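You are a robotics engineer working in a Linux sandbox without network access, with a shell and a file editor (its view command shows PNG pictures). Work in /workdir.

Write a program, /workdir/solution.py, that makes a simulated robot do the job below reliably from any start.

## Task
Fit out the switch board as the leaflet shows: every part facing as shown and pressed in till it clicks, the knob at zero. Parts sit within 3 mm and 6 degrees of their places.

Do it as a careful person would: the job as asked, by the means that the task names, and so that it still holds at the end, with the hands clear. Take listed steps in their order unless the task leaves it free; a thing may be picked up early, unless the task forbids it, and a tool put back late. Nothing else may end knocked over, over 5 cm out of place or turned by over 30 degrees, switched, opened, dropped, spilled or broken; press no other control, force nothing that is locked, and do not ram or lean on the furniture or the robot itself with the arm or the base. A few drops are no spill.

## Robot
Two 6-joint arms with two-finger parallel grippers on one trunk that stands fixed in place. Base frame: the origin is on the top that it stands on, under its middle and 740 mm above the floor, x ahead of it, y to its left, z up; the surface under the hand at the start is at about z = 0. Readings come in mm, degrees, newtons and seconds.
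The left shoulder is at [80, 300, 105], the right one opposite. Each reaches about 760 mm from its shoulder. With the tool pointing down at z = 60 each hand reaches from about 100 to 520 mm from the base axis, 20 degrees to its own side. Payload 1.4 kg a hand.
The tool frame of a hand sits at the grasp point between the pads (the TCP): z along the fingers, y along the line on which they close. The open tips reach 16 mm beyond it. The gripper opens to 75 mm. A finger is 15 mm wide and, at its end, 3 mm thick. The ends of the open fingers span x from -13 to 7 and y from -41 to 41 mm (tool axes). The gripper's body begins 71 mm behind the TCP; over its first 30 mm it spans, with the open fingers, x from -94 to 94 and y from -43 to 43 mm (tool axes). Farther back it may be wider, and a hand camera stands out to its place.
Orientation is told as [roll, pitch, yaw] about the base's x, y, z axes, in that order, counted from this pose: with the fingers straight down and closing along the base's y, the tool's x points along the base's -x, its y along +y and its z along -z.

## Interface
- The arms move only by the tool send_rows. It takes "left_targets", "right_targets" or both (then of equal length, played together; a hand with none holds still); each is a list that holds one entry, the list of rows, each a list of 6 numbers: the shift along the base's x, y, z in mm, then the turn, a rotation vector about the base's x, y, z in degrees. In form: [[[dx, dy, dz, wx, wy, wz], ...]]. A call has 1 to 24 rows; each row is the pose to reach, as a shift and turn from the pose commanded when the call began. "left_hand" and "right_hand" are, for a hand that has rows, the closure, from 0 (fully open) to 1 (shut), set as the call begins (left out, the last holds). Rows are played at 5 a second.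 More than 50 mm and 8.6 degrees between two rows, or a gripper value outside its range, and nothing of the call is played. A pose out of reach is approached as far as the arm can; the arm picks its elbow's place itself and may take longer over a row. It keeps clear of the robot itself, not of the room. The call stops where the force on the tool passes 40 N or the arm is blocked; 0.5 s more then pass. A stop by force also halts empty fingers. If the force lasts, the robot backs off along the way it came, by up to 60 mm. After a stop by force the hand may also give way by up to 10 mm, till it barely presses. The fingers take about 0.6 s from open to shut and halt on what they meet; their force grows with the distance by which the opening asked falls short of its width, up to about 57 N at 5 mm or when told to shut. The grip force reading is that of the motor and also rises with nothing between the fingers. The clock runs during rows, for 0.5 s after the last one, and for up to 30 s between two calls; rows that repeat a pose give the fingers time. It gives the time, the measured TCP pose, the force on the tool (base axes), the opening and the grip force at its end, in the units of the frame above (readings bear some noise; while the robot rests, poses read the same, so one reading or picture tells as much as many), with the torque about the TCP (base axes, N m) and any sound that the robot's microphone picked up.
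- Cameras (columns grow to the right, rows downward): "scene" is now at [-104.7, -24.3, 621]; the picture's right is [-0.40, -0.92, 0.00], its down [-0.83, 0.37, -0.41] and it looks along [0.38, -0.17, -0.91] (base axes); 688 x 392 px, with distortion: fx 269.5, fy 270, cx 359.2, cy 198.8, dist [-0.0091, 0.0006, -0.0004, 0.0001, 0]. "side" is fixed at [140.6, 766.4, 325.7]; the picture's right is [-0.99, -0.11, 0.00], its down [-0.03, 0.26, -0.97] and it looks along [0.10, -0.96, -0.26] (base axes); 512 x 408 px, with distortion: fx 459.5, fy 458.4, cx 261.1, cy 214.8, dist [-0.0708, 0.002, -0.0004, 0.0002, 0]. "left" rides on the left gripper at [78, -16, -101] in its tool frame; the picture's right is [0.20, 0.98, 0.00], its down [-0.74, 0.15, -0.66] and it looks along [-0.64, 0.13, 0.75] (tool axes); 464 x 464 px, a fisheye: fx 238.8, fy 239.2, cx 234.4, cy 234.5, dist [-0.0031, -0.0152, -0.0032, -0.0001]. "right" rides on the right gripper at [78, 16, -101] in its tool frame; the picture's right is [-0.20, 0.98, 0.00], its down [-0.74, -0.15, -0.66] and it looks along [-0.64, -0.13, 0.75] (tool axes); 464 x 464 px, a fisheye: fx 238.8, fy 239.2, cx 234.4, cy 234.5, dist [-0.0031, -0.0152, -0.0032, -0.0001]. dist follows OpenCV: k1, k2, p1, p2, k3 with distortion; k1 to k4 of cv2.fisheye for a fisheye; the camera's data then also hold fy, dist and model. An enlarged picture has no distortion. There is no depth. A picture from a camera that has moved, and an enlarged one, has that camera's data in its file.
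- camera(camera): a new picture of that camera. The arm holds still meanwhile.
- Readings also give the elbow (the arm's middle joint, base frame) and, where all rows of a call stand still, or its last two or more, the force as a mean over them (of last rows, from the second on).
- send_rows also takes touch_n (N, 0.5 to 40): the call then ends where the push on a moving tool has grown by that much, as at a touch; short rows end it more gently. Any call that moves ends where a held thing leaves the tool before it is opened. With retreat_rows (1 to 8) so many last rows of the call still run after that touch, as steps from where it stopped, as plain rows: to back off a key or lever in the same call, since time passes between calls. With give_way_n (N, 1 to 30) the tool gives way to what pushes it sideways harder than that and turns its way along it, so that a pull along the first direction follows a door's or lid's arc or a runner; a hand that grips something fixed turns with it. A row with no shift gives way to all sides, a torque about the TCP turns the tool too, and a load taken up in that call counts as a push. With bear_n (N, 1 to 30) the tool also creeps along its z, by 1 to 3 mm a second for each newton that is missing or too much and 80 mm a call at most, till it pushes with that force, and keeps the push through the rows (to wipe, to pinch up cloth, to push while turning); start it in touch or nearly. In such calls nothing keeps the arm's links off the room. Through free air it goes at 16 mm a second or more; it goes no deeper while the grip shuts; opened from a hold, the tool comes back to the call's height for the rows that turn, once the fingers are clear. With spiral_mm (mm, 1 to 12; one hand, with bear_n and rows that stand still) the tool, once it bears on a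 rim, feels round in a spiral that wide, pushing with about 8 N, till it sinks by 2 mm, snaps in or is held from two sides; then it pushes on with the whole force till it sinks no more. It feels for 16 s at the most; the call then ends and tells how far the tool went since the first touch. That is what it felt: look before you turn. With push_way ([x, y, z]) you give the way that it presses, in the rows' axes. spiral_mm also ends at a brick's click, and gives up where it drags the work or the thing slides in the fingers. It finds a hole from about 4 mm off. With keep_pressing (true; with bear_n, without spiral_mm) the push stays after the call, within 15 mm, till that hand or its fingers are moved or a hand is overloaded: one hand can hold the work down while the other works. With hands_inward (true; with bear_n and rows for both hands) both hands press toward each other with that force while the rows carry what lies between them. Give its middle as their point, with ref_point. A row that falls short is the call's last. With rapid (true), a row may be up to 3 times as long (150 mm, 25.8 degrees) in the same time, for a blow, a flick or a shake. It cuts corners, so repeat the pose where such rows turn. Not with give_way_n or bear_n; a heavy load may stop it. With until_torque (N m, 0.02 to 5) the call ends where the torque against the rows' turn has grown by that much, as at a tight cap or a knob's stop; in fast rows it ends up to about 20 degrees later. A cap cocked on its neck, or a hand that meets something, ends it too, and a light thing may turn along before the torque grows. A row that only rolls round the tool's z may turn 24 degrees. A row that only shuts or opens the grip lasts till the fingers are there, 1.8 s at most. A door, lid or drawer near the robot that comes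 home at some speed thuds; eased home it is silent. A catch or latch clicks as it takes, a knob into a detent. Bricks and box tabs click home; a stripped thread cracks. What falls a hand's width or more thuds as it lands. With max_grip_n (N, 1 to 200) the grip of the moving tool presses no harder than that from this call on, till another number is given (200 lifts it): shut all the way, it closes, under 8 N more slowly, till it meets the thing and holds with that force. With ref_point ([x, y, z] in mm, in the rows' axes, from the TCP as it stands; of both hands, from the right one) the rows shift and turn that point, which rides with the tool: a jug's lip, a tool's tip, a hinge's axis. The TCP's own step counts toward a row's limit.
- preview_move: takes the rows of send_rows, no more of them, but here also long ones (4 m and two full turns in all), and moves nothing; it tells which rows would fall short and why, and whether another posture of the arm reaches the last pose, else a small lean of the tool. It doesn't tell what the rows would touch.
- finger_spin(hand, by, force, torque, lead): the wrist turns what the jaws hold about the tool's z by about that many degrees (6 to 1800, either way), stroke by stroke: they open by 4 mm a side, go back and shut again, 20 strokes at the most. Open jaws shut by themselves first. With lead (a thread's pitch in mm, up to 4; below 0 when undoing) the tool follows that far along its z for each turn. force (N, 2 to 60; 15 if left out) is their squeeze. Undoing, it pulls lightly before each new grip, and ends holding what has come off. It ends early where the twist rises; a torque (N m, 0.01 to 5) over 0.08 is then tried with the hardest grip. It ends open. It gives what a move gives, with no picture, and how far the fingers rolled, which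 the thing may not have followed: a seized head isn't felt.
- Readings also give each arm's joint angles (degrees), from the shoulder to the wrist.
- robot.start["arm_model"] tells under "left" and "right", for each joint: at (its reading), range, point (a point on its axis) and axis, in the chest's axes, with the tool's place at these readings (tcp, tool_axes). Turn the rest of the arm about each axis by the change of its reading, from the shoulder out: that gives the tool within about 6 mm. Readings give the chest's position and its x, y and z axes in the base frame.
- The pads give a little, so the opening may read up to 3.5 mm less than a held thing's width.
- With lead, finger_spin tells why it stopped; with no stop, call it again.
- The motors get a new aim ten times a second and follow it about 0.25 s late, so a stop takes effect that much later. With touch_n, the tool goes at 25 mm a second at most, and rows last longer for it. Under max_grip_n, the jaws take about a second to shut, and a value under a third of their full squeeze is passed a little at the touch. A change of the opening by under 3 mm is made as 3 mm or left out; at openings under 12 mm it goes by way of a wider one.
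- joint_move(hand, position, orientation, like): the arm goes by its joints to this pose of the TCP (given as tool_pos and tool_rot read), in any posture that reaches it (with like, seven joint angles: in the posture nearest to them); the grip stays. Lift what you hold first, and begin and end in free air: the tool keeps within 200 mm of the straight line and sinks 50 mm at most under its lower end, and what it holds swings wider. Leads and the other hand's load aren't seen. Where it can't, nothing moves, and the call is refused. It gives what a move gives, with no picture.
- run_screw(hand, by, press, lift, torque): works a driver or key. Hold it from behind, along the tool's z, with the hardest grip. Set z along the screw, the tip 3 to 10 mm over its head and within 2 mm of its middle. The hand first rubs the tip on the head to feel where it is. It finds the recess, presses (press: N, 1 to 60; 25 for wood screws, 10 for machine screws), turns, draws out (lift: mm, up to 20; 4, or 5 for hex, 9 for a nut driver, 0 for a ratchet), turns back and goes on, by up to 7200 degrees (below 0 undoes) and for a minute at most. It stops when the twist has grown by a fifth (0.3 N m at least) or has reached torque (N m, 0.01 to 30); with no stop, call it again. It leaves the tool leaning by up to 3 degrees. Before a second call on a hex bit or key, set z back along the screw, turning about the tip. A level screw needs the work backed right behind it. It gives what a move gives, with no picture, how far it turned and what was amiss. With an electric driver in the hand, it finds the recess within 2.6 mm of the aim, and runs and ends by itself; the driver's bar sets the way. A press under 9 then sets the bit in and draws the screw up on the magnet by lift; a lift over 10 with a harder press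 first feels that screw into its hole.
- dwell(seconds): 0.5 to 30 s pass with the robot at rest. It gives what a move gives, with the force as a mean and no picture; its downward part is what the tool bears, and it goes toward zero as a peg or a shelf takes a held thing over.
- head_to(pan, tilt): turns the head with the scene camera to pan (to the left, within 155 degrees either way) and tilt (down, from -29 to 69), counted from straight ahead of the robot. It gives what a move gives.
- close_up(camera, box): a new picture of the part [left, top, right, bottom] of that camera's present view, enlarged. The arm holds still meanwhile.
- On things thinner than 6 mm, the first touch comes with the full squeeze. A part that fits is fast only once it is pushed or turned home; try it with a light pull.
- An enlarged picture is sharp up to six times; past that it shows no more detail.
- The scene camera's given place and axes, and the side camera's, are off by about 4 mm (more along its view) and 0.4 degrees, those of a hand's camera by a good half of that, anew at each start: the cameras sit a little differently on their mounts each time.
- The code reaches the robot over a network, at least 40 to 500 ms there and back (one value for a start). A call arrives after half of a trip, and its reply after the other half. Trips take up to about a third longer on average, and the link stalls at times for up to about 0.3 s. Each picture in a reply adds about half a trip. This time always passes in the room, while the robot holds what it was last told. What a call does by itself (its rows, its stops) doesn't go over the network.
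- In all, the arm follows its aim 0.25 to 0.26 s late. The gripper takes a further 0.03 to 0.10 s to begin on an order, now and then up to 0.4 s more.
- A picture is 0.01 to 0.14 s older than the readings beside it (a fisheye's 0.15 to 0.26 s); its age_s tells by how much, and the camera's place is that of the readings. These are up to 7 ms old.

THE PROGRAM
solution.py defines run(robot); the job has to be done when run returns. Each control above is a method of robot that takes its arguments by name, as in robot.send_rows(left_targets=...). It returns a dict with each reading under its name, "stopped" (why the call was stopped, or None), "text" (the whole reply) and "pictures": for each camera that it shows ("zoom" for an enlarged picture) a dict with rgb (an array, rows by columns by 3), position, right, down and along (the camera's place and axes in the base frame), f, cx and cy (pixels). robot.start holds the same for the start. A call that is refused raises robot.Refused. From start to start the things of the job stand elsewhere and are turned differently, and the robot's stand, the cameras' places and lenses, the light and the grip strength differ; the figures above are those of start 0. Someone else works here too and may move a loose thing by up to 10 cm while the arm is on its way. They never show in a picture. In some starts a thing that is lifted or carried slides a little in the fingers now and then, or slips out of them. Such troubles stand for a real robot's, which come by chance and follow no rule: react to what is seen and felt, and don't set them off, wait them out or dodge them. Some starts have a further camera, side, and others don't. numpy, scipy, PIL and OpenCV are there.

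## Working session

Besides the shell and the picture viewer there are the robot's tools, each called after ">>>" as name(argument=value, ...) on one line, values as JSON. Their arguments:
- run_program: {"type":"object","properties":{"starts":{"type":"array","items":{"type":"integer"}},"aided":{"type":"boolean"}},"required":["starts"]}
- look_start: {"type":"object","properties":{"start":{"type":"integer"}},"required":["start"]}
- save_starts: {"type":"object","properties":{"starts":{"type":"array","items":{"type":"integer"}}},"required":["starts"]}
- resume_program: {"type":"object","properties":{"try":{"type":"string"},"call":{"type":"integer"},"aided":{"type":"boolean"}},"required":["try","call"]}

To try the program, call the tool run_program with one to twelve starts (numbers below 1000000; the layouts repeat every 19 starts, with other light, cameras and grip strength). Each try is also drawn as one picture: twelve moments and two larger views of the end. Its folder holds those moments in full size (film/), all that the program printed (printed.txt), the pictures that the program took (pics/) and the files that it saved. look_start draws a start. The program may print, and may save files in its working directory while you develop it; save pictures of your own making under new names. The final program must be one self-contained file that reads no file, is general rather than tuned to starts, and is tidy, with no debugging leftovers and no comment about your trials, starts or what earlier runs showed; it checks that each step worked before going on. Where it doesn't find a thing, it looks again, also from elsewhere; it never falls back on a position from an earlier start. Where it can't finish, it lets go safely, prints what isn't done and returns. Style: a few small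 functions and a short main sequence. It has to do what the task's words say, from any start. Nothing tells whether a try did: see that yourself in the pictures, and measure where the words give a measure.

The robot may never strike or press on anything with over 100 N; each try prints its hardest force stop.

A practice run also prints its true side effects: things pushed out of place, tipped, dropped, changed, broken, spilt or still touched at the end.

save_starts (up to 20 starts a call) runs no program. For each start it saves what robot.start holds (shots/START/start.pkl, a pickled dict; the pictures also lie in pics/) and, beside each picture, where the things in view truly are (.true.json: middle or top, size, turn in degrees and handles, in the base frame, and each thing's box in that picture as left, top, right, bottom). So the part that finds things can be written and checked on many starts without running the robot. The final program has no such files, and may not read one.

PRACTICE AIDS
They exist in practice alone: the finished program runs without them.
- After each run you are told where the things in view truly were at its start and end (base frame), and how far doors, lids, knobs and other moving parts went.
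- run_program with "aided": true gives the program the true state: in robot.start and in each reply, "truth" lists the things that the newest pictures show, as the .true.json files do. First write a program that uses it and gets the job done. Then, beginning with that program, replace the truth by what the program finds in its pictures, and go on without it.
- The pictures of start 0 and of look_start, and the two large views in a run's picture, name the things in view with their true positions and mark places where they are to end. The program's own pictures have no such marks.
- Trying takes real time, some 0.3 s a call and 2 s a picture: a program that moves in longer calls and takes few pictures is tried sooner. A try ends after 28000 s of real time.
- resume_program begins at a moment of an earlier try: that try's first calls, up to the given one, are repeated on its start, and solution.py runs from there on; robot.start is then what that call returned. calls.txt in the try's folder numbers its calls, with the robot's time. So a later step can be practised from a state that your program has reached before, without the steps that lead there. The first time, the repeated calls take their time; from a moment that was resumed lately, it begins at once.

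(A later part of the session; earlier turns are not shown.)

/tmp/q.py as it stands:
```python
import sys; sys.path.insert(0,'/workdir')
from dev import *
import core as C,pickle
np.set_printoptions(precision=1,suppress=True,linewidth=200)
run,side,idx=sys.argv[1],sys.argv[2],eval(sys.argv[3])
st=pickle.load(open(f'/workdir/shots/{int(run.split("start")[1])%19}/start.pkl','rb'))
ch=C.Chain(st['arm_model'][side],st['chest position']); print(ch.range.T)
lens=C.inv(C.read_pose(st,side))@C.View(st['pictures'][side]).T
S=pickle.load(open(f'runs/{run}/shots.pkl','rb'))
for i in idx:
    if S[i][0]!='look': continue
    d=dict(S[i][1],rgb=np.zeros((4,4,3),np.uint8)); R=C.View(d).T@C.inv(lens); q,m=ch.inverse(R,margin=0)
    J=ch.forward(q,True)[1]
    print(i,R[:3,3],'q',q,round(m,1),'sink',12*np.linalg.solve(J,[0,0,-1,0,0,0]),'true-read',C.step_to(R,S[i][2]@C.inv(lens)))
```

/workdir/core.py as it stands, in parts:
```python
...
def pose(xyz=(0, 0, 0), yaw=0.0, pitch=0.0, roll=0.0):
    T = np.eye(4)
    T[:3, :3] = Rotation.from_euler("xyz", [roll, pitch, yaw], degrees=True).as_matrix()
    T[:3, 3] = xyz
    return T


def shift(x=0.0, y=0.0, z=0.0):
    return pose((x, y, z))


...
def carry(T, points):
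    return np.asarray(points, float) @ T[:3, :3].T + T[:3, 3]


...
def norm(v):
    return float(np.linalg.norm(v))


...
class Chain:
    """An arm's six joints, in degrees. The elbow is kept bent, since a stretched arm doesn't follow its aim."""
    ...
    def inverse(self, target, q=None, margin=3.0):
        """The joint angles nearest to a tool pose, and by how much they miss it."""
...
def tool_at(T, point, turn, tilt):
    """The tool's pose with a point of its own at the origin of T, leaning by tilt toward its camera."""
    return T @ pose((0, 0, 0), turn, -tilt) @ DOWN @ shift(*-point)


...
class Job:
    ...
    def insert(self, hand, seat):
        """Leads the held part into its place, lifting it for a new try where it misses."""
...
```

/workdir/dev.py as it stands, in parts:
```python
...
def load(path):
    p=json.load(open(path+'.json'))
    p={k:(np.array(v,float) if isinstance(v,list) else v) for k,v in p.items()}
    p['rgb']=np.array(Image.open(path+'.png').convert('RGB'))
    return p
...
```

```bash
cd /workdir; python3 - <<'E'
import sys,time; sys.path.insert(0,'/workdir')
from dev import *
import core as C,pickle
np.set_printoptions(precision=0,suppress=True,linewidth=200)
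st=pickle.load(open('/workdir/shots/2/start.pkl','rb'))
ch=C.Chain(st['arm_model']['right'],st['chest position']); ch.range[2,0]=0
for tilt in (26,32,36,40,44):
  for turn in (-140,-120,-100):
    T=C.pose((643,-213,4),-39)@C.tool_at(C.shift(0,0,12+.14*(tilt-14)),C.PAD,turn,tilt)
    print(tilt,turn,*ch.inverse(T),*ch.inverse(C.shift(z=45)@T), 'corner',C.carry(T,[[94,0,-71],[94,0,-101],[6,0,16],[78,16,-101]])[:,2])
E
```

```text
26 -140 [ -5.  67.  29.  85.  84. 115.] 248.90878840306257 [ -5.  62.  32.  85.  85. 115.] 253.5549411484136 corner [48. 75.  9. 82.]
26 -120 [  0.  69.  24.  85.  94. 115.] 193.3288652616611 [  0.  63.  27.  85.  95. 115.] 198.26932094563188 corner [48. 75.  9. 82.]
26 -100 [  5.  70.  21.  85. 102. 115.] 138.44659542283634 [  5.  64.  24.  85. 103. 115.] 144.4315212590912 corner [48. 75.  9. 82.]
32 -140 [ -4.  67.  30.  85.  87. 115.] 257.1498429478954 [ -4.  61.  33.  85.  88. 115.] 262.2242876352457 corner [36. 62.  9. 70.]
32 -120 [  1.  68.  25.  85.  98. 115.] 202.79981038132323 [  1.  63.  28.  85.  99. 115.] 208.07250913342276 corner [36. 62.  9. 70.]
32 -100 [  6.  70.  22.  85. 107. 115.] 148.782176593024 [  6.  64.  25.  85. 108. 115.] 154.94940894840732 corner [36. 62.  9. 70.]
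36 -140 [ -4.  66.  31.  85.  89. 115.] 262.96429698691185 [ -4.  61.  33.  85.  90. 115.] 268.29592670361654 corner [28. 52.  9. 62.]
36 -120 [  2.  68.  25.  85. 101. 115.] 209.3492677938925 [  2.  63.  28.  85. 102. 115.] 214.8049759538447 corner [28. 52.  9. 62.]
36 -100 [  7.  69.  22.  85. 110. 115.] 155.77295491776925 [  7.  64.  25.  85. 111. 115.] 162.01634105225574 corner [28. 52.  9. 62.]
40 -140 [ -3.  66.  32.  85.  91. 115.] 269.003960820871 [ -3.  61.  34.  85.  92. 115.] 274.5699177111384 corner [20. 43. 10. 53.]
40 -120 [  3.  68.  26.  85. 103. 115.] 216.04823122925168 [  3.  62.  29.  85. 105. 115.] 221.65734402072152 corner [20. 43. 10. 53.]
40 -100 [  8.  69.  23.  85. 113. 115.] 162.80765444238813 [  8.  64.  26.  85. 114. 115.] 169.09420222516658 corner [20. 43. 10. 53.]
44 -140 [ -3.  66.  32.  85.  93. 115.] 275.2426300435072 [ -2.  60.  35.  85.  95. 115.] 281.02005762169495 corner [11. 33. 10. 44.]
44 -120 [  3.  68.  27.  85. 106. 115.] 222.86550223924561 [  4.  62.  29.  85. 108. 115.] 228.59943205981196 corner [11. 33. 10. 44.]
44 -100 [  8.  69.  24.  85. 116. 115.] 169.8586542891702 [  9.  64.  26.  85. 117. 115.] 176.15772366477847 corner [11. 33. 10. 44.]
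```

View /workdir/runs/019_start211/film.png

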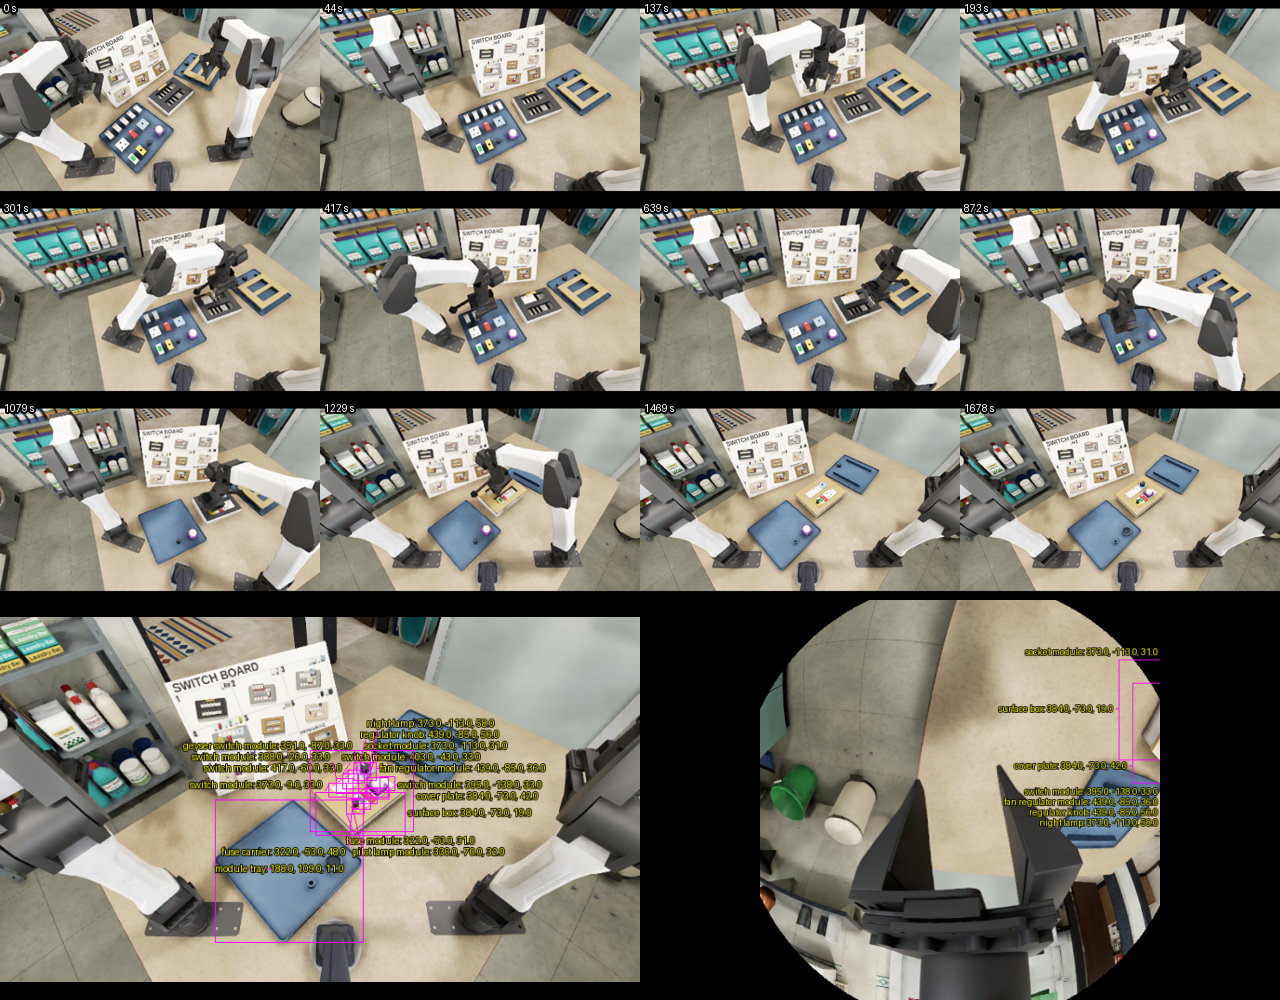

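```bash
cd /workdir && python3 - <<'E'
import sys,time; sys.path.insert(0,'/workdir')
from dev import *
import core as C,pickle
np.set_printoptions(precision=0,suppress=True,linewidth=200)
st=pickle.load(open('/workdir/shots/2/start.pkl','rb'))
ch=C.Chain(st['arm_model']['right'],st['chest position']); ch.range[2,0]=0
for tilt in (26,32,35,38,41):
  for turn in (40,60):
    T=C.pose((643,-213,4),-39)@C.tool_at(C.shift(0,0,12+.14*(tilt-14)),C.PAD,turn,tilt)
    print(tilt,turn,ch.inverse(T)[0],ch.inverse(C.shift(z=45)@T)[0], 'corner',C.carry(T,[[94,0,-71],[94,0,-101],[6,0,16],[78,16,-101]]).ravel())
E
python3 /tmp/q.py 019_start211 right "[286,287,288,291,292,293]"; python3 /tmp/q.py 018_start192 right "[266,267,268]"; python3 - <<'E'
import cv2
im=cv2.imread('/workdir/start0/pics/000_side.png'); print(im.shape); cv2.imwrite('/workdir/pics/side_big.png',cv2.resize(im,None,fx=2,fy=2,interpolation=cv2.INTER_CUBIC))
E
```

```text
26 40 [ 9. 75.  9. 70. 94.  7.] [ 9. 61. 28. 65. 94.  7.] corner [ 521. -215.   48.  508. -215.   75.  638. -213.    9.  522. -199.   82.]
26 60 [  8.  70.  20.  65.  84. -12.] [  8.  61.  28.  65.  84. -12.] corner [ 529. -257.   48.  517. -262.   75.  638. -215.    9.  524. -241.   82.]
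32 40 [ 9. 57. 46. 45. 94.  7.] [ 9. 60. 30. 58. 94.  7.] corner [ 518. -215.   36.  502. -215.   62.  639. -213.    9.  516. -199.   70.]
32 60 [  7.  57.  45.  46.  83. -12.] [  7.  61.  28.  60.  83. -12.] corner [ 527. -258.   36.  512. -263.   62.  639. -214.    9.  519. -244.   70.]
35 40 [ 9. 52. 55. 37. 95.  7.] [ 9. 53. 45. 48. 95.  7.] corner [ 518. -215.   30.  500. -215.   55.  639. -213.    9.  513. -199.   64.]
35 60 [  7.  53.  54.  39.  82. -12.] [  7.  54.  43.  49.  82. -12.] corner [ 526. -258.   30.  510. -264.   55.  640. -214.    9.  516. -245.   64.]
38 40 [10. 49. 63. 30. 95.  7.] [10. 48. 54. 40. 95.  7.] corner [ 517. -215.   24.  499. -216.   47.  640. -213.    9.  511. -199.   57.]
38 60 [  7.  50.  62.  32.  81. -11.] [  7.  49.  53.  41.  81. -11.] corner [ 525. -258.   24.  508. -265.   47.  640. -214.    9.  514. -245.   57.]
41 40 [10. 46. 69. 24. 96.  7.] [10. 45. 62. 33. 96.  7.] corner [ 517. -215.   18.  497. -216.   40.  641. -213.   10.  509. -199.   51.]
41 60 [  6.  47.  68.  25.  80. -11.] [  6.  45.  60.  34.  80. -11.] corner [ 525. -258.   18.  507. -265.   40.  641. -214.   10.  513. -246.   51.]
[[-148.  -88.   23.  -88.    2. -118.]
 [ 173.  118.  175.   88.  178.  118.]]
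286 [ 634.5 -213.4  107.3] q [ 7.6 59.2 23.6 63.1 85.3 -5.5] 0.0 sink [-0.  -5.5 13.7 -8.2 -0.   0. ] true-read [-5.6  0.   0.6 -1.7 -0.9 -1.2]
287 [ 639.6 -214.2   50.5] q [ 7.1 59.8 34.8 53.8 83.3 -7.5] 0.0 sink [ 0.  -1.2  5.  -3.8  0.   0. ] true-read [-4.3  0.5 -0.4 -2.  -1.1 -2.9]
288 [ 639.5 -212.5   30.6] q [ 6.7 59.8 39.4 49.8 80.9 -9.9] 0.0 sink [ 0.  -0.5  3.7 -3.2  0.  -0. ] true-read [-2.7  3.6  0.1 -1.9 -1.2 -3.1]
291 [ 631.7 -216.   109.3] q [ 7.4 59.1 23.  64.3 85.2 -6.1] 0.6 sink [ 0.  -6.  14.7 -8.7  0.  -0. ] true-read [-4.4 -0.2  0.3 -1.5 -1.1 -1. ]
292 [ 637.1 -214.    40.2] q [ 7.2 60.6 35.2 53.8 83.4 -8. ] 0.0 sink [-0.  -1.   4.6 -3.7  0.  -0. ] true-read [-3.4  0.5 -1.4 -1.8 -1.  -2.6]
293 [ 637.9 -212.2   29.2] q [  6.8  59.2  40.7  49.2  81.  -10.2] 0.0 sink [-0.  -0.4  3.5 -3.1  0.  -0. ] true-read [-3.6  3.5 -1.5 -1.6 -1.  -2.4]
[[-148.  -88.   23.  -88.    2. -118.]
 [ 173.  118.  175.   88.  178.  118.]]
266 [ 599.3 -213.8   55.7] q [ 9.2 63.3 24.1 70.8 90.9  1.6] 0.0 sink [-0.  -4.1 11.  -6.9 -0.  -0. ] true-read [-9.1 -0.4  3.6 -0.7 -0.8  1.4]
267 [ 638.1 -212.9   37.3] q [ 8.6 60.1 36.9 52.2 91.2  3.8] 0.0 sink [-0.  -0.8  4.2 -3.5  0.  -0. ] true-read [-4.9 -0.  -0.5 -1.3 -0.8  1.3]
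268 [ 633.7 -211.5   24.2] q [ 8.6 57.1 45.6 46.2 90.5  4.4] 0.0 sink [ 0.  -0.1  2.9 -2.8 -0.   0. ] true-read [-5.1 -0.1 -0.5 -2.2 -0.9  1.1]
(408, 512, 3)
```

View /workdir/pics/side_big.png

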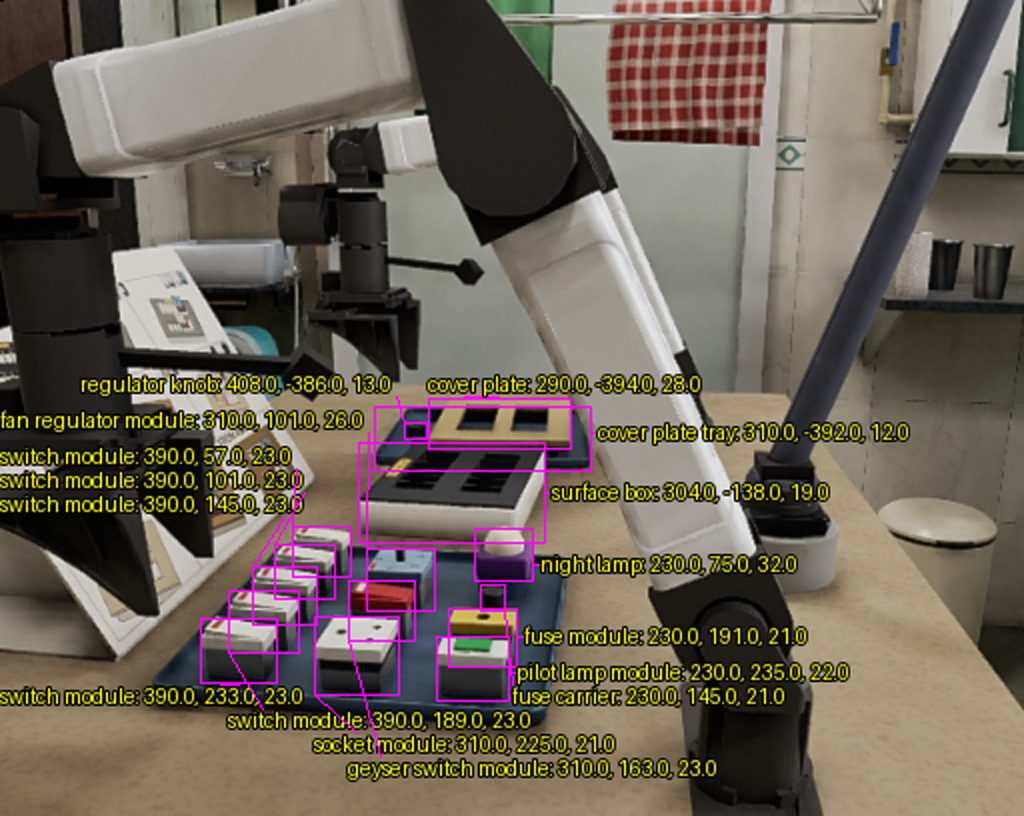

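```bash
cd /workdir && python3 - <<'E'
import glob,re,numpy as np
for d in sorted(glob.glob('runs/01[789]_start*')):
    if d.endswith(('113','203')): continue
    part=None; out=[]; n=0
    for l in open(d+'/printed.txt'):
        if l.startswith('PART'): part=l.split()[1]
        if l.startswith('  pick'): n=0
        m=re.match(r'\s+#(\d+) examine ([\d.]+) \[([^\]]*)\]',l)
        if m:
            v=np.array(m[3].split(),float); n+=1
            if np.linalg.norm(v[:3])>3.2 or np.linalg.norm(v[3:])>4: out.append(f'{part}#{m[1]}/{n} {m[2]} {v.round(0).astype(int).tolist()}')
        if 'left the tool' in l: out.append(f'SLIP {part} '+l[6:40])
    if out: print(d[5:],' | '.join(out)[:400])
E
```

```text
017_start105 knob#364/1 0.94 [3, 0, -5, 0, 1, -1]
017_start106 socket#112/2 0.88 [1, 0, 4, 1, 1, 0]
017_start107 socket#119/7 0.77 [2, 0, 5, 1, 1, 0] | SLIP regulator 635.5 stopped in row 6 (right hand
017_start111 fuse#189/2 0.72 [1, 0, 3, 0, 0, 0]
017_start97 knob#500/1 0.84 [8, 0, -14, 1, 1, -1]
017_start98 socket#127/4 0.86 [1, 0, 6, 1, 0, 0]
018_start196 SLIP regulator 648.3 stopped in row 7 (left hand)
018_start200 regulator#144/1 0.77 [-2, 1, -4, 0, 0, 0]
019_start211 lamp#323/2 0.7 [2, 1, 10, -2, 0, 0]
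019_start213 socket#90/1 0.81 [2, 0, 6, 0, 3, 0]
019_start216 fuse#223/7 0.72 [0, 0, 4, 0, -2, 0]
019_start226 switch#83/9 0.6 [-2, 0, -2, 2, -6, 1]
```

```bash
cd /workdir && wc -l src/*.py && cat src/70_flow.py
```

```text
   66 src/10_geom.py
  169 src/20_models.py
  192 src/30_fit.py
  112 src/35_find.py
   47 src/40_kin.py
  212 src/50_hand.py
   63 src/60_job.py
  367 src/70_flow.py
 1228 total
# ---------------------------------------------------------------- the job

# A part is taken at the height grip. Its foot is lined up at the height hover in the board, begins to go in at mouth, is led to
# entry, is in once it is below deep, and is home at seat. It is pressed on its top by the fingers, spread by that much, or else
# while they hold it.
Handling = namedtuple("Handling", "grip hover mouth entry deep seat top spread")
MODULE = Handling(28.6, 55, 38, 25, 35.5, 14, 36, 0)
HANDLING = dict(
    switch=MODULE, geyser=MODULE, pilot=MODULE, socket=MODULE._replace(top=33),
    fuse=MODULE._replace(top=33, spread=22), regulator=MODULE._replace(top=33, spread=26),
    cover=Handling(11.2, 61, 47, 41.5, 46, 38, 8, 0),
    carrier=Handling(24, 54, 47, 36, 44.8, 33, None, None),
    knob=Handling(12, 63, 57, 48, 55.2, 47.5, None, None),
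    lamp=Handling(27, 54, 47, 36, 44.8, 33, None, None))
LEAFLET = [("switch", -2.5, 1), ("switch", -1.5, 1), ("switch", -0.5, 1), ("switch", 0.5, 1), ("switch", 2.5, -1),
           ("socket", 1, -1), ("regulator", 2, 1), ("geyser", -0.5, -1), ("pilot", -1.5, -1), ("fuse", -2.5, -1),
           ("cover", 0, 0), ("carrier", -2.5, -1), ("knob", 2, 1), ("lamp", 1, -1)]

# The tool's lean and the least bend of the elbow with which a part may be taken.
EASY = [(14, 40), (8, 40), (20, 40), (2, 40), (-4, 40)]
ANYHOW = EASY + [(26, 40), (32, 40), (-14, 40), (20, 0), (26, 0), (32, 0), (-26, 0)]


def sideways(miss, part):
    """How far a small step takes the mating faces of a part sideways."""
    return np.hypot(norm(miss[:2]), np.radians(miss[5]) * (0.6 * part.shape.radius if part else 20))


def thickness(kind, hold):
    """How thick a part is between the fingers; the cover is taken by its middle bar."""
    return 21.5 if kind == "cover" else 2 * SHAPES[kind].half_size[round(abs(hold[1, 1]))]


class Job:
    def __init__(self, robot):
        self.robot, self.hands = robot, [Hand(robot, "left"), Hand(robot, "right")]
        self.loose, self.things, self.box = [kind for kind, _, _ in LEAFLET], [], Thing("box", np.eye(4))
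        self.on_board, self.setbacks = False, 0

    @property
    def holder(self):
        return next((hand for hand in self.hands if hand.held), None)

    def use(self, user):
        """Gives one hand, or none, the work space: any other is parked at its side."""
        for hand in self.hands:
            if hand is not user:
                hand.park()

    def enlarged(self, whole, spots):
        """Close views through the head's camera that show these places."""
        corner, done = np.array(whole.rgb.shape[1::-1]) - 1, []
        for spot in spots:
            if whole.holds(whole.project(spot)) and all(norm(spot - other) > 100 for other in done):
                done.append(spot)
                half = 0.18 * corner
                middle = np.clip(whole.project(spot), half, corner - half)
                view = View(self.robot.close_up(camera="scene", box=[*(middle - half), *(middle + half)])["pictures"]["zoom"])
                view.T = whole.T @ inv(View(whole.data).T) @ view.T
                yield view

    def sightings(self, view, kinds, spare=10):
        found = []
        for kind, count in Counter(kinds).items():
            model = Thing(kind, shift(z=FEET.get(kind, 4)), self.box.own if kind == "box" else None)
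            face = "board" if kind == "box" and "cover" not in self.loose else kind
            found += [(score, thing, view.T[:3, 3]) for score, thing in sightings(view, model, face, count + spare)]
        return found

    def overlook(self, hand, x, y):
        """A view from high above the table, which also tells how the hand's readings are off."""
        self.use(hand)
        hand.travel(pose((x, y, 170)) @ DOWN)
        return look(hand, self.things)

    def sweeps(self, wanted):
        """Rounds of sightings: from the head, of the likely places and then of all, and at last from each hand."""
        likely = [t.T[:3, 3] for t in self.things if t.kind != "tray" and not tray_under(t, self.things)]
        for pan in (0, 20, -20):
            self.use(None)
            self.robot.head_to(pan=pan, tilt=55)
            whole = View(self.robot.camera(camera="scene")["pictures"]["scene"])
            big = self.sightings(whole, FURNISHINGS, 0)
            fit(whole, np.array([2, 2, 10, 0.3, 0.3, 0.1]), {t: LEVEL for _, t, _ in big}, reaches=(4, 4, 3, 3, 2, 2, 1.5, 1.5))
            everywhere = [np.array([x, y + 8 * pan, 0]) for x in (200, 450) for y in (-260, 0, 260)]
            views = self.enlarged(whole, [t.T[:3, 3] for _, t, _ in big] + likely + (everywhere if pan else []))
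            yield big + [found for view in views for found in self.sightings(view, wanted)]
        for hand, way in zip(self.hands, (1, -1)):
            for x, y in ((330, 380), (330, 130), (200, 60)):
                yield self.sightings(self.overlook(hand, x, y * way), wanted)

    def survey(self):
        """Finds the board, the trays and the parts that are still to be fitted."""
        held, seen = [hand.held for hand in self.hands if hand.held], []
        wanted = FURNISHINGS + self.loose[len(held):]
        for hand in self.hands:
            hand.sightings = []
        for found in self.sweeps(wanted):
            seen += found
            self.things = select(seen, wanted)
            missing = Counter(wanted) - Counter(t.kind for t in self.things)
            if not missing:
                self.box = next(t for t in self.things if t.kind == "box")
                for _, thing, eye in seen:
                    if thing in self.things and thing.kind in HANDLING:
                        thing.T = upright(thing, self.things, yaw_of(self.box.T), eye)
                self.things += held
                for hand, way in zip(self.hands[::-1], (-1, 1)):
                    self.overlook(hand, 300, 130 * way)
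                return
        raise Lost("not found: " + ", ".join(missing))

    def holds(self, kind, places, stances, across=False):
        """The hands, and the tool's poses on a part, that get it to all these places; the handiest come first."""
        turns = range(0, 360, 20 if kind in ROUND else 90 if across else 180)
        twist = (0, 45, -45)[self.setbacks % 3]
        hands = sorted(self.hands, key=lambda hand: hand.parked)[::-1 if self.setbacks % 2 else 1]
        for x, (tilt, bend), hand in product((14, -36, 36) if kind == "cover" else (0,), stances, hands):
            holds = [tool_at(shift(x, 0, HANDLING[kind].grip + 0.14 * (max(tilt, 0) - 14)), PAD, turn, tilt) for turn in turns]
            holds = [hold for hold in holds if all(hand.reaches(T @ hold, bend) for T in places)]
            holds.sort(key=lambda hold: max(abs(hand.chain.inverse(T @ hold)[0][5] - twist) for T in places))
            for hold in holds[::2 if kind in ROUND else 1]:
                self.use(hand)
                if hand.stays_clear([T @ hold for T in places]):
                    yield hand, hold

    def grasps(self, part, places, stances, across=False):
        """The holds for which the fingers also find room beside the part."""
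        return (choice for choice in self.holds(part.kind, [part.T, *places], stances, across) if self.opening(part, choice[1]))

    def opening(self, part, hold):
        """How wide the fingers may open beside a part's neighbours, if at all."""
        half = thickness(part.kind, hold) / 2
        for play in (9, 7, 5, 3.5)[min(self.setbacks // 2, 2):]:
            backs = carry(part.T @ hold, [(x, side * (half + play + 6), 5) for x in (-14, -4, 6) for side in (-1, 1)])
            if all(t.gap(backs) > 2 for t in self.things if t.kind in HANDLING and t is not part):
                return 2 * (half + play)
        return 2 * (half + play) if self.setbacks > 1 else None

    def free_spots(self, part):
        """Places on the bare table in front of the robot, the roomiest first."""
        def room(xy):
            return min(60, norm(xy) - 90, *(t.gap([*xy, 0]) for t in self.things if t is not part))
        spots = [xy for xy in product(range(120, 330, 25), range(-140, 141, 35)) if room(xy) > 35]
        return [pose((*xy, 0), yaw_of(self.box.T)) for xy in sorted(spots, key=lambda xy: 0.1 * abs(xy[1]) - room(xy))]

    def miss(self, hand, goal, target):
        """Looks, and tells the step from the held part, or else the pads, to where they are to be."""
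        look(hand, self.things, target)
        if target and target.match < 0.35:
            raise Lost(f"the {target.kind} isn't where it was")
        if hand.held:
            examine(hand, self.things)
        point = hand.grip if hand.held else shift(*PAD)
        return step_to(hand.T @ point, goal() @ point)

    def approach(self, hand, goal, target, width=None):
        """Takes the tool to above a pose and looks."""
        self.use(hand)
        hand.travel(goal(), width)
        self.miss(hand, goal, target)

    def align(self, hand, goal, target, tolerance):
        """Brings the tool to a pose that follows what the hand sees."""
        for attempt in range(9):
            hand.settle(goal())
            miss = self.miss(hand, goal, target)
            if sideways(miss, hand.held) < tolerance * (1 + 0.08 * attempt) and norm(miss[3:]) < 2 * tolerance:
                return
        if sideways(miss, hand.held) > tolerance + 4:
            raise Lost(f"the {hand.side} hand doesn't come to its place")

    def pick(self, part, hand, hold):
        width, opening = thickness(part.kind, hold), self.opening(part, hold)
        above = shift(z=part.shape.height - HANDLING[part.kind].grip + 14)
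        self.approach(hand, lambda: part.T @ hold, part, opening)
        self.align(hand, lambda: above @ part.T @ hold, part, (opening - width) / 9 + 0.2)
        hand.move(part.T @ hold, pace=6)
        miss = self.miss(hand, lambda: part.T @ hold, part)
        if norm(miss[:2]) > 6 or miss[2] < -6:
            raise Mishap(f"the fingers don't get round the {part.kind}")
        grip = squared(part.kind, inv(hand.T) @ part.T)
        hand.jaws(0)
        if abs(hand.width - width) > 4:
            hand.jaws(opening)
            raise Lost(f"the fingers missed the {part.kind}")
        hand.held, hand.grip, hand.grasped, self.on_board = part, grip, hand.width, False
        hand.rise()
        examine(hand, self.things)

    def let_go(self, hand):
        hand.held.T, hand.held = hand.T @ hand.grip, None
        hand.jaws(hand.width + 10)
        hand.move(shift(z=35) @ hand.T, pace=10)

    def set_down(self, hand, spot):
        part = hand.held
        self.approach(hand, lambda: spot @ inv(hand.grip), None)
        self.align(hand, lambda: shift(z=15) @ spot @ inv(hand.grip), None, 1.5 if part.kind in IN_HOLDERS else 4.0)
        hand.move(shift(z=-1.5) @ spot @ inv(hand.grip), pace=4)
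        self.let_go(hand)
        part.T = pose((*part.T[:2, 3], spot[2, 3]), yaw_of(part.T))
        look(hand, self.things, part)

    def relay(self, part, goal):
        """Takes a part to where a hand that gets to its place can take it."""
        spots = [spot @ pose(yaw=turn) for turn in (0, 50, -50) for spot in self.free_spots(part)[:6]]
        spots = [spot for spot in spots if any(self.holds(part.kind, [spot, goal], EASY))]
        for hand, hold in chain(self.grasps(part, [], EASY), self.grasps(part, [], ANYHOW, across=True)):
            for spot in spots:
                if hand.reaches(spot @ hold, 40) and hand.stays_clear([spot @ hold]):
                    self.pick(part, hand, hold)
                    return self.set_down(hand, spot)

    def fetch(self, part, goal):
        """Takes a part in a hand that gets it to its place."""
        choice = next(self.grasps(part, [goal], EASY), None)
        if not choice and part.kind not in ("cover", *IN_HOLDERS):
            self.relay(part, goal)
        choice = choice or next(self.grasps(part, [goal], ANYHOW), None)
        if not choice:
            raise Lost(f"the {part.kind} is out of reach")
        self.pick(part, *choice)

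    def insert(self, hand, seat):
        """Leads the held part into its place, lifting it for a new try where it misses."""
        part, handling, lead = hand.held, HANDLING[hand.held.kind], np.zeros(2)

        def tool(height):
            return self.box.T @ at_height(seat, height) @ inv(hand.grip)
        self.approach(hand, lambda: tool(handling.hover), self.box)
        for attempt in range(9):
            self.align(hand, lambda: shift(*lead) @ tool(handling.hover), self.box, 1.1)
            hand.move(tool(handling.mouth + 4), pace=3)
            miss = self.miss(hand, lambda: tool(handling.mouth + 4), self.box)
            if sideways(miss, part) < 1.3 + 0.1 * attempt:
                hand.move(tool(handling.mouth + 1), tool(handling.entry), pace=3)
                miss = self.miss(hand, lambda: tool(handling.deep), self.box)
                if miss[2] > -0.2 * attempt:
                    return
            lead = np.clip(lead + 0.3 * miss[:2], -1, 1)
            hand.move(tool(handling.hover + 4), pace=8)
        raise Mishap(f"the {part.kind} doesn't go in")

    def bear_down(self, hand, T, point):
        """Presses ever harder till the part clicks; tells whether it did."""
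        for newtons in (10, 15, 20, 25):
            if self.clicks or not hand.push(T, point, newtons):
                break
        else:
            if not self.clicks:
                hand.send([hand.aim] * 10, bear_n=30, push_way=[0, 0, -1])
        hand.push(T, point, 0)
        return self.clicks

    @property
    def clicks(self):
        return sum(hand.clicks for hand in self.hands)

    def over(self, kind, seat):
        """Takes a hand to above a part's place, unless it is there; returns it, and the tool's turn."""
        hand, hold = next(self.holds(kind, [self.box.T @ seat], ANYHOW), (None, None))
        if not hand:
            raise Lost(f"the place of the {kind} is out of reach")
        if norm(step_to(hand.T, shift(z=40) @ self.box.T @ seat @ hold) * LEVER) > 50:
            self.approach(hand, lambda: self.box.T @ seat @ hold, self.box)
        return hand, shift(*-hold[:3, 3]) @ hold

    def lies_in(self, hand, part, seat):
        """Finds how a part lies that was let go at its place, and tells whether it has sunk in."""
        rest, handling = [t for t in self.things if t is not part], HANDLING[part.kind]
        view = look(hand, rest)
        guesses = [part.placed(self.box.T @ at_height(seat, z)) for z in np.arange(handling.seat, handling.mouth + 4, 3)]
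        for guess in guesses:
            fit(view, FIXED, {guess: np.array([1, 1, 2, 2, 2, 2])}, rest)
        best = max(guesses, key=lambda t: t.match)
        if best.match < 0.35:
            self.on_board = False
            raise Lost(f"the {part.kind} isn't in its place")
        part.T = best.T
        off = inv(self.box.T @ seat) @ part.T
        return off[2, 3] + np.radians(lean_of(off)) * 0.6 * part.shape.radius < 5.5

    def put_in(self, part, seat):
        goal = self.box.T @ seat
        if self.holder and (self.setbacks == 3 or not self.holder.reaches(goal @ inv(self.holder.grip))):
            self.set_down(self.holder, part.T)
        if not self.holder:
            self.fetch(part, goal)
        hand = self.holder
        for each in self.hands:
            each.clicks = 0
        self.insert(hand, seat)
        if HANDLING[part.kind].top is None and not self.bear_down(hand, self.box.T @ shift(z=1.5) @ seat @ inv(hand.grip), hand.grip[:3, 3]):
            raise Mishap(f"the {part.kind} doesn't click")
        self.on_board = True
        self.let_go(hand)
        if not self.clicks and not self.lies_in(hand, part, seat):
            raise Mishap(f"the {part.kind} lies on top of its place")

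    def place(self, kind, seat):
        """Puts a part into its place in the board."""
        parts = [self.holder.held] if self.holder else [t for t in self.things if t.kind == kind]
        part = min(parts, key=lambda t: norm(t.T[:2, 3] - self.box.T[:2, 3]))
        if not (self.on_board and self.lies_in(self.over(kind, seat)[0], part, seat)):
            self.put_in(part, seat)
        self.things.remove(part)
        self.loose.remove(kind)
        self.box.own, self.on_board = self.box.shape.joined(part.shape, seat), False

    def press(self, kind, seat):
        """Presses a part that lies in its place, unless it has clicked."""
        if self.clicks:
            return
        handling, (hand, turned) = HANDLING[kind], self.over(kind, seat)

        def tool(height=0.0):
            return self.box.T @ seat @ shift(z=handling.top + 1.5 + height) @ turned @ shift(*-TIP)
        hand.jaws(handling.spread)
        self.align(hand, lambda: tool(SHAPES[kind].height - handling.top + 8), self.box, 2.5)
        hand.move(tool(-2), pace=4)
        self.bear_down(hand, tool(), TIP)
        hand.move(tool(35), pace=12)
        if not self.clicks:
            raise Mishap(f"the {kind} doesn't click")

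    def persist(self, step, *arguments):
        """Does a step, and after a mishap tries it anew, looking for things again where they are lost."""
        lost = not self.things
        for self.setbacks in range(6):
            try:
                if lost:
                    self.survey()
                return step(*arguments)
            except (Mishap, self.robot.Refused) as mishap:
                print(mishap)
                lost = isinstance(mishap, Lost) and not self.on_board
                for hand in self.hands:
                    with suppress(Mishap):
                        hand.rise()
        raise Mishap("too many setbacks")

    def fit_part(self, kind, column, row):
        seat = shift(column * PITCH, row * ROW, HANDLING[kind].seat)
        self.persist(self.place, kind, seat)
        self.persist(self.press, kind, seat)

    def withdraw(self):
        """Puts back what is still held and takes the hands away."""
        with suppress(Mishap, self.robot.Refused):
            if self.holder:
                self.set_down(self.holder, self.holder.held.T)
        with suppress(Mishap, self.robot.Refused):
            self.use(None)


def run(robot):
    job = Job(robot)
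    for done, step in enumerate(LEAFLET):
        try:
            job.fit_part(*step)
        except Mishap:
            print("Not done:", ", ".join(kind for kind, _, _ in LEAFLET[done:]))
            break
    else:
        print("All parts have clicked home.")
    job.withdraw()
```

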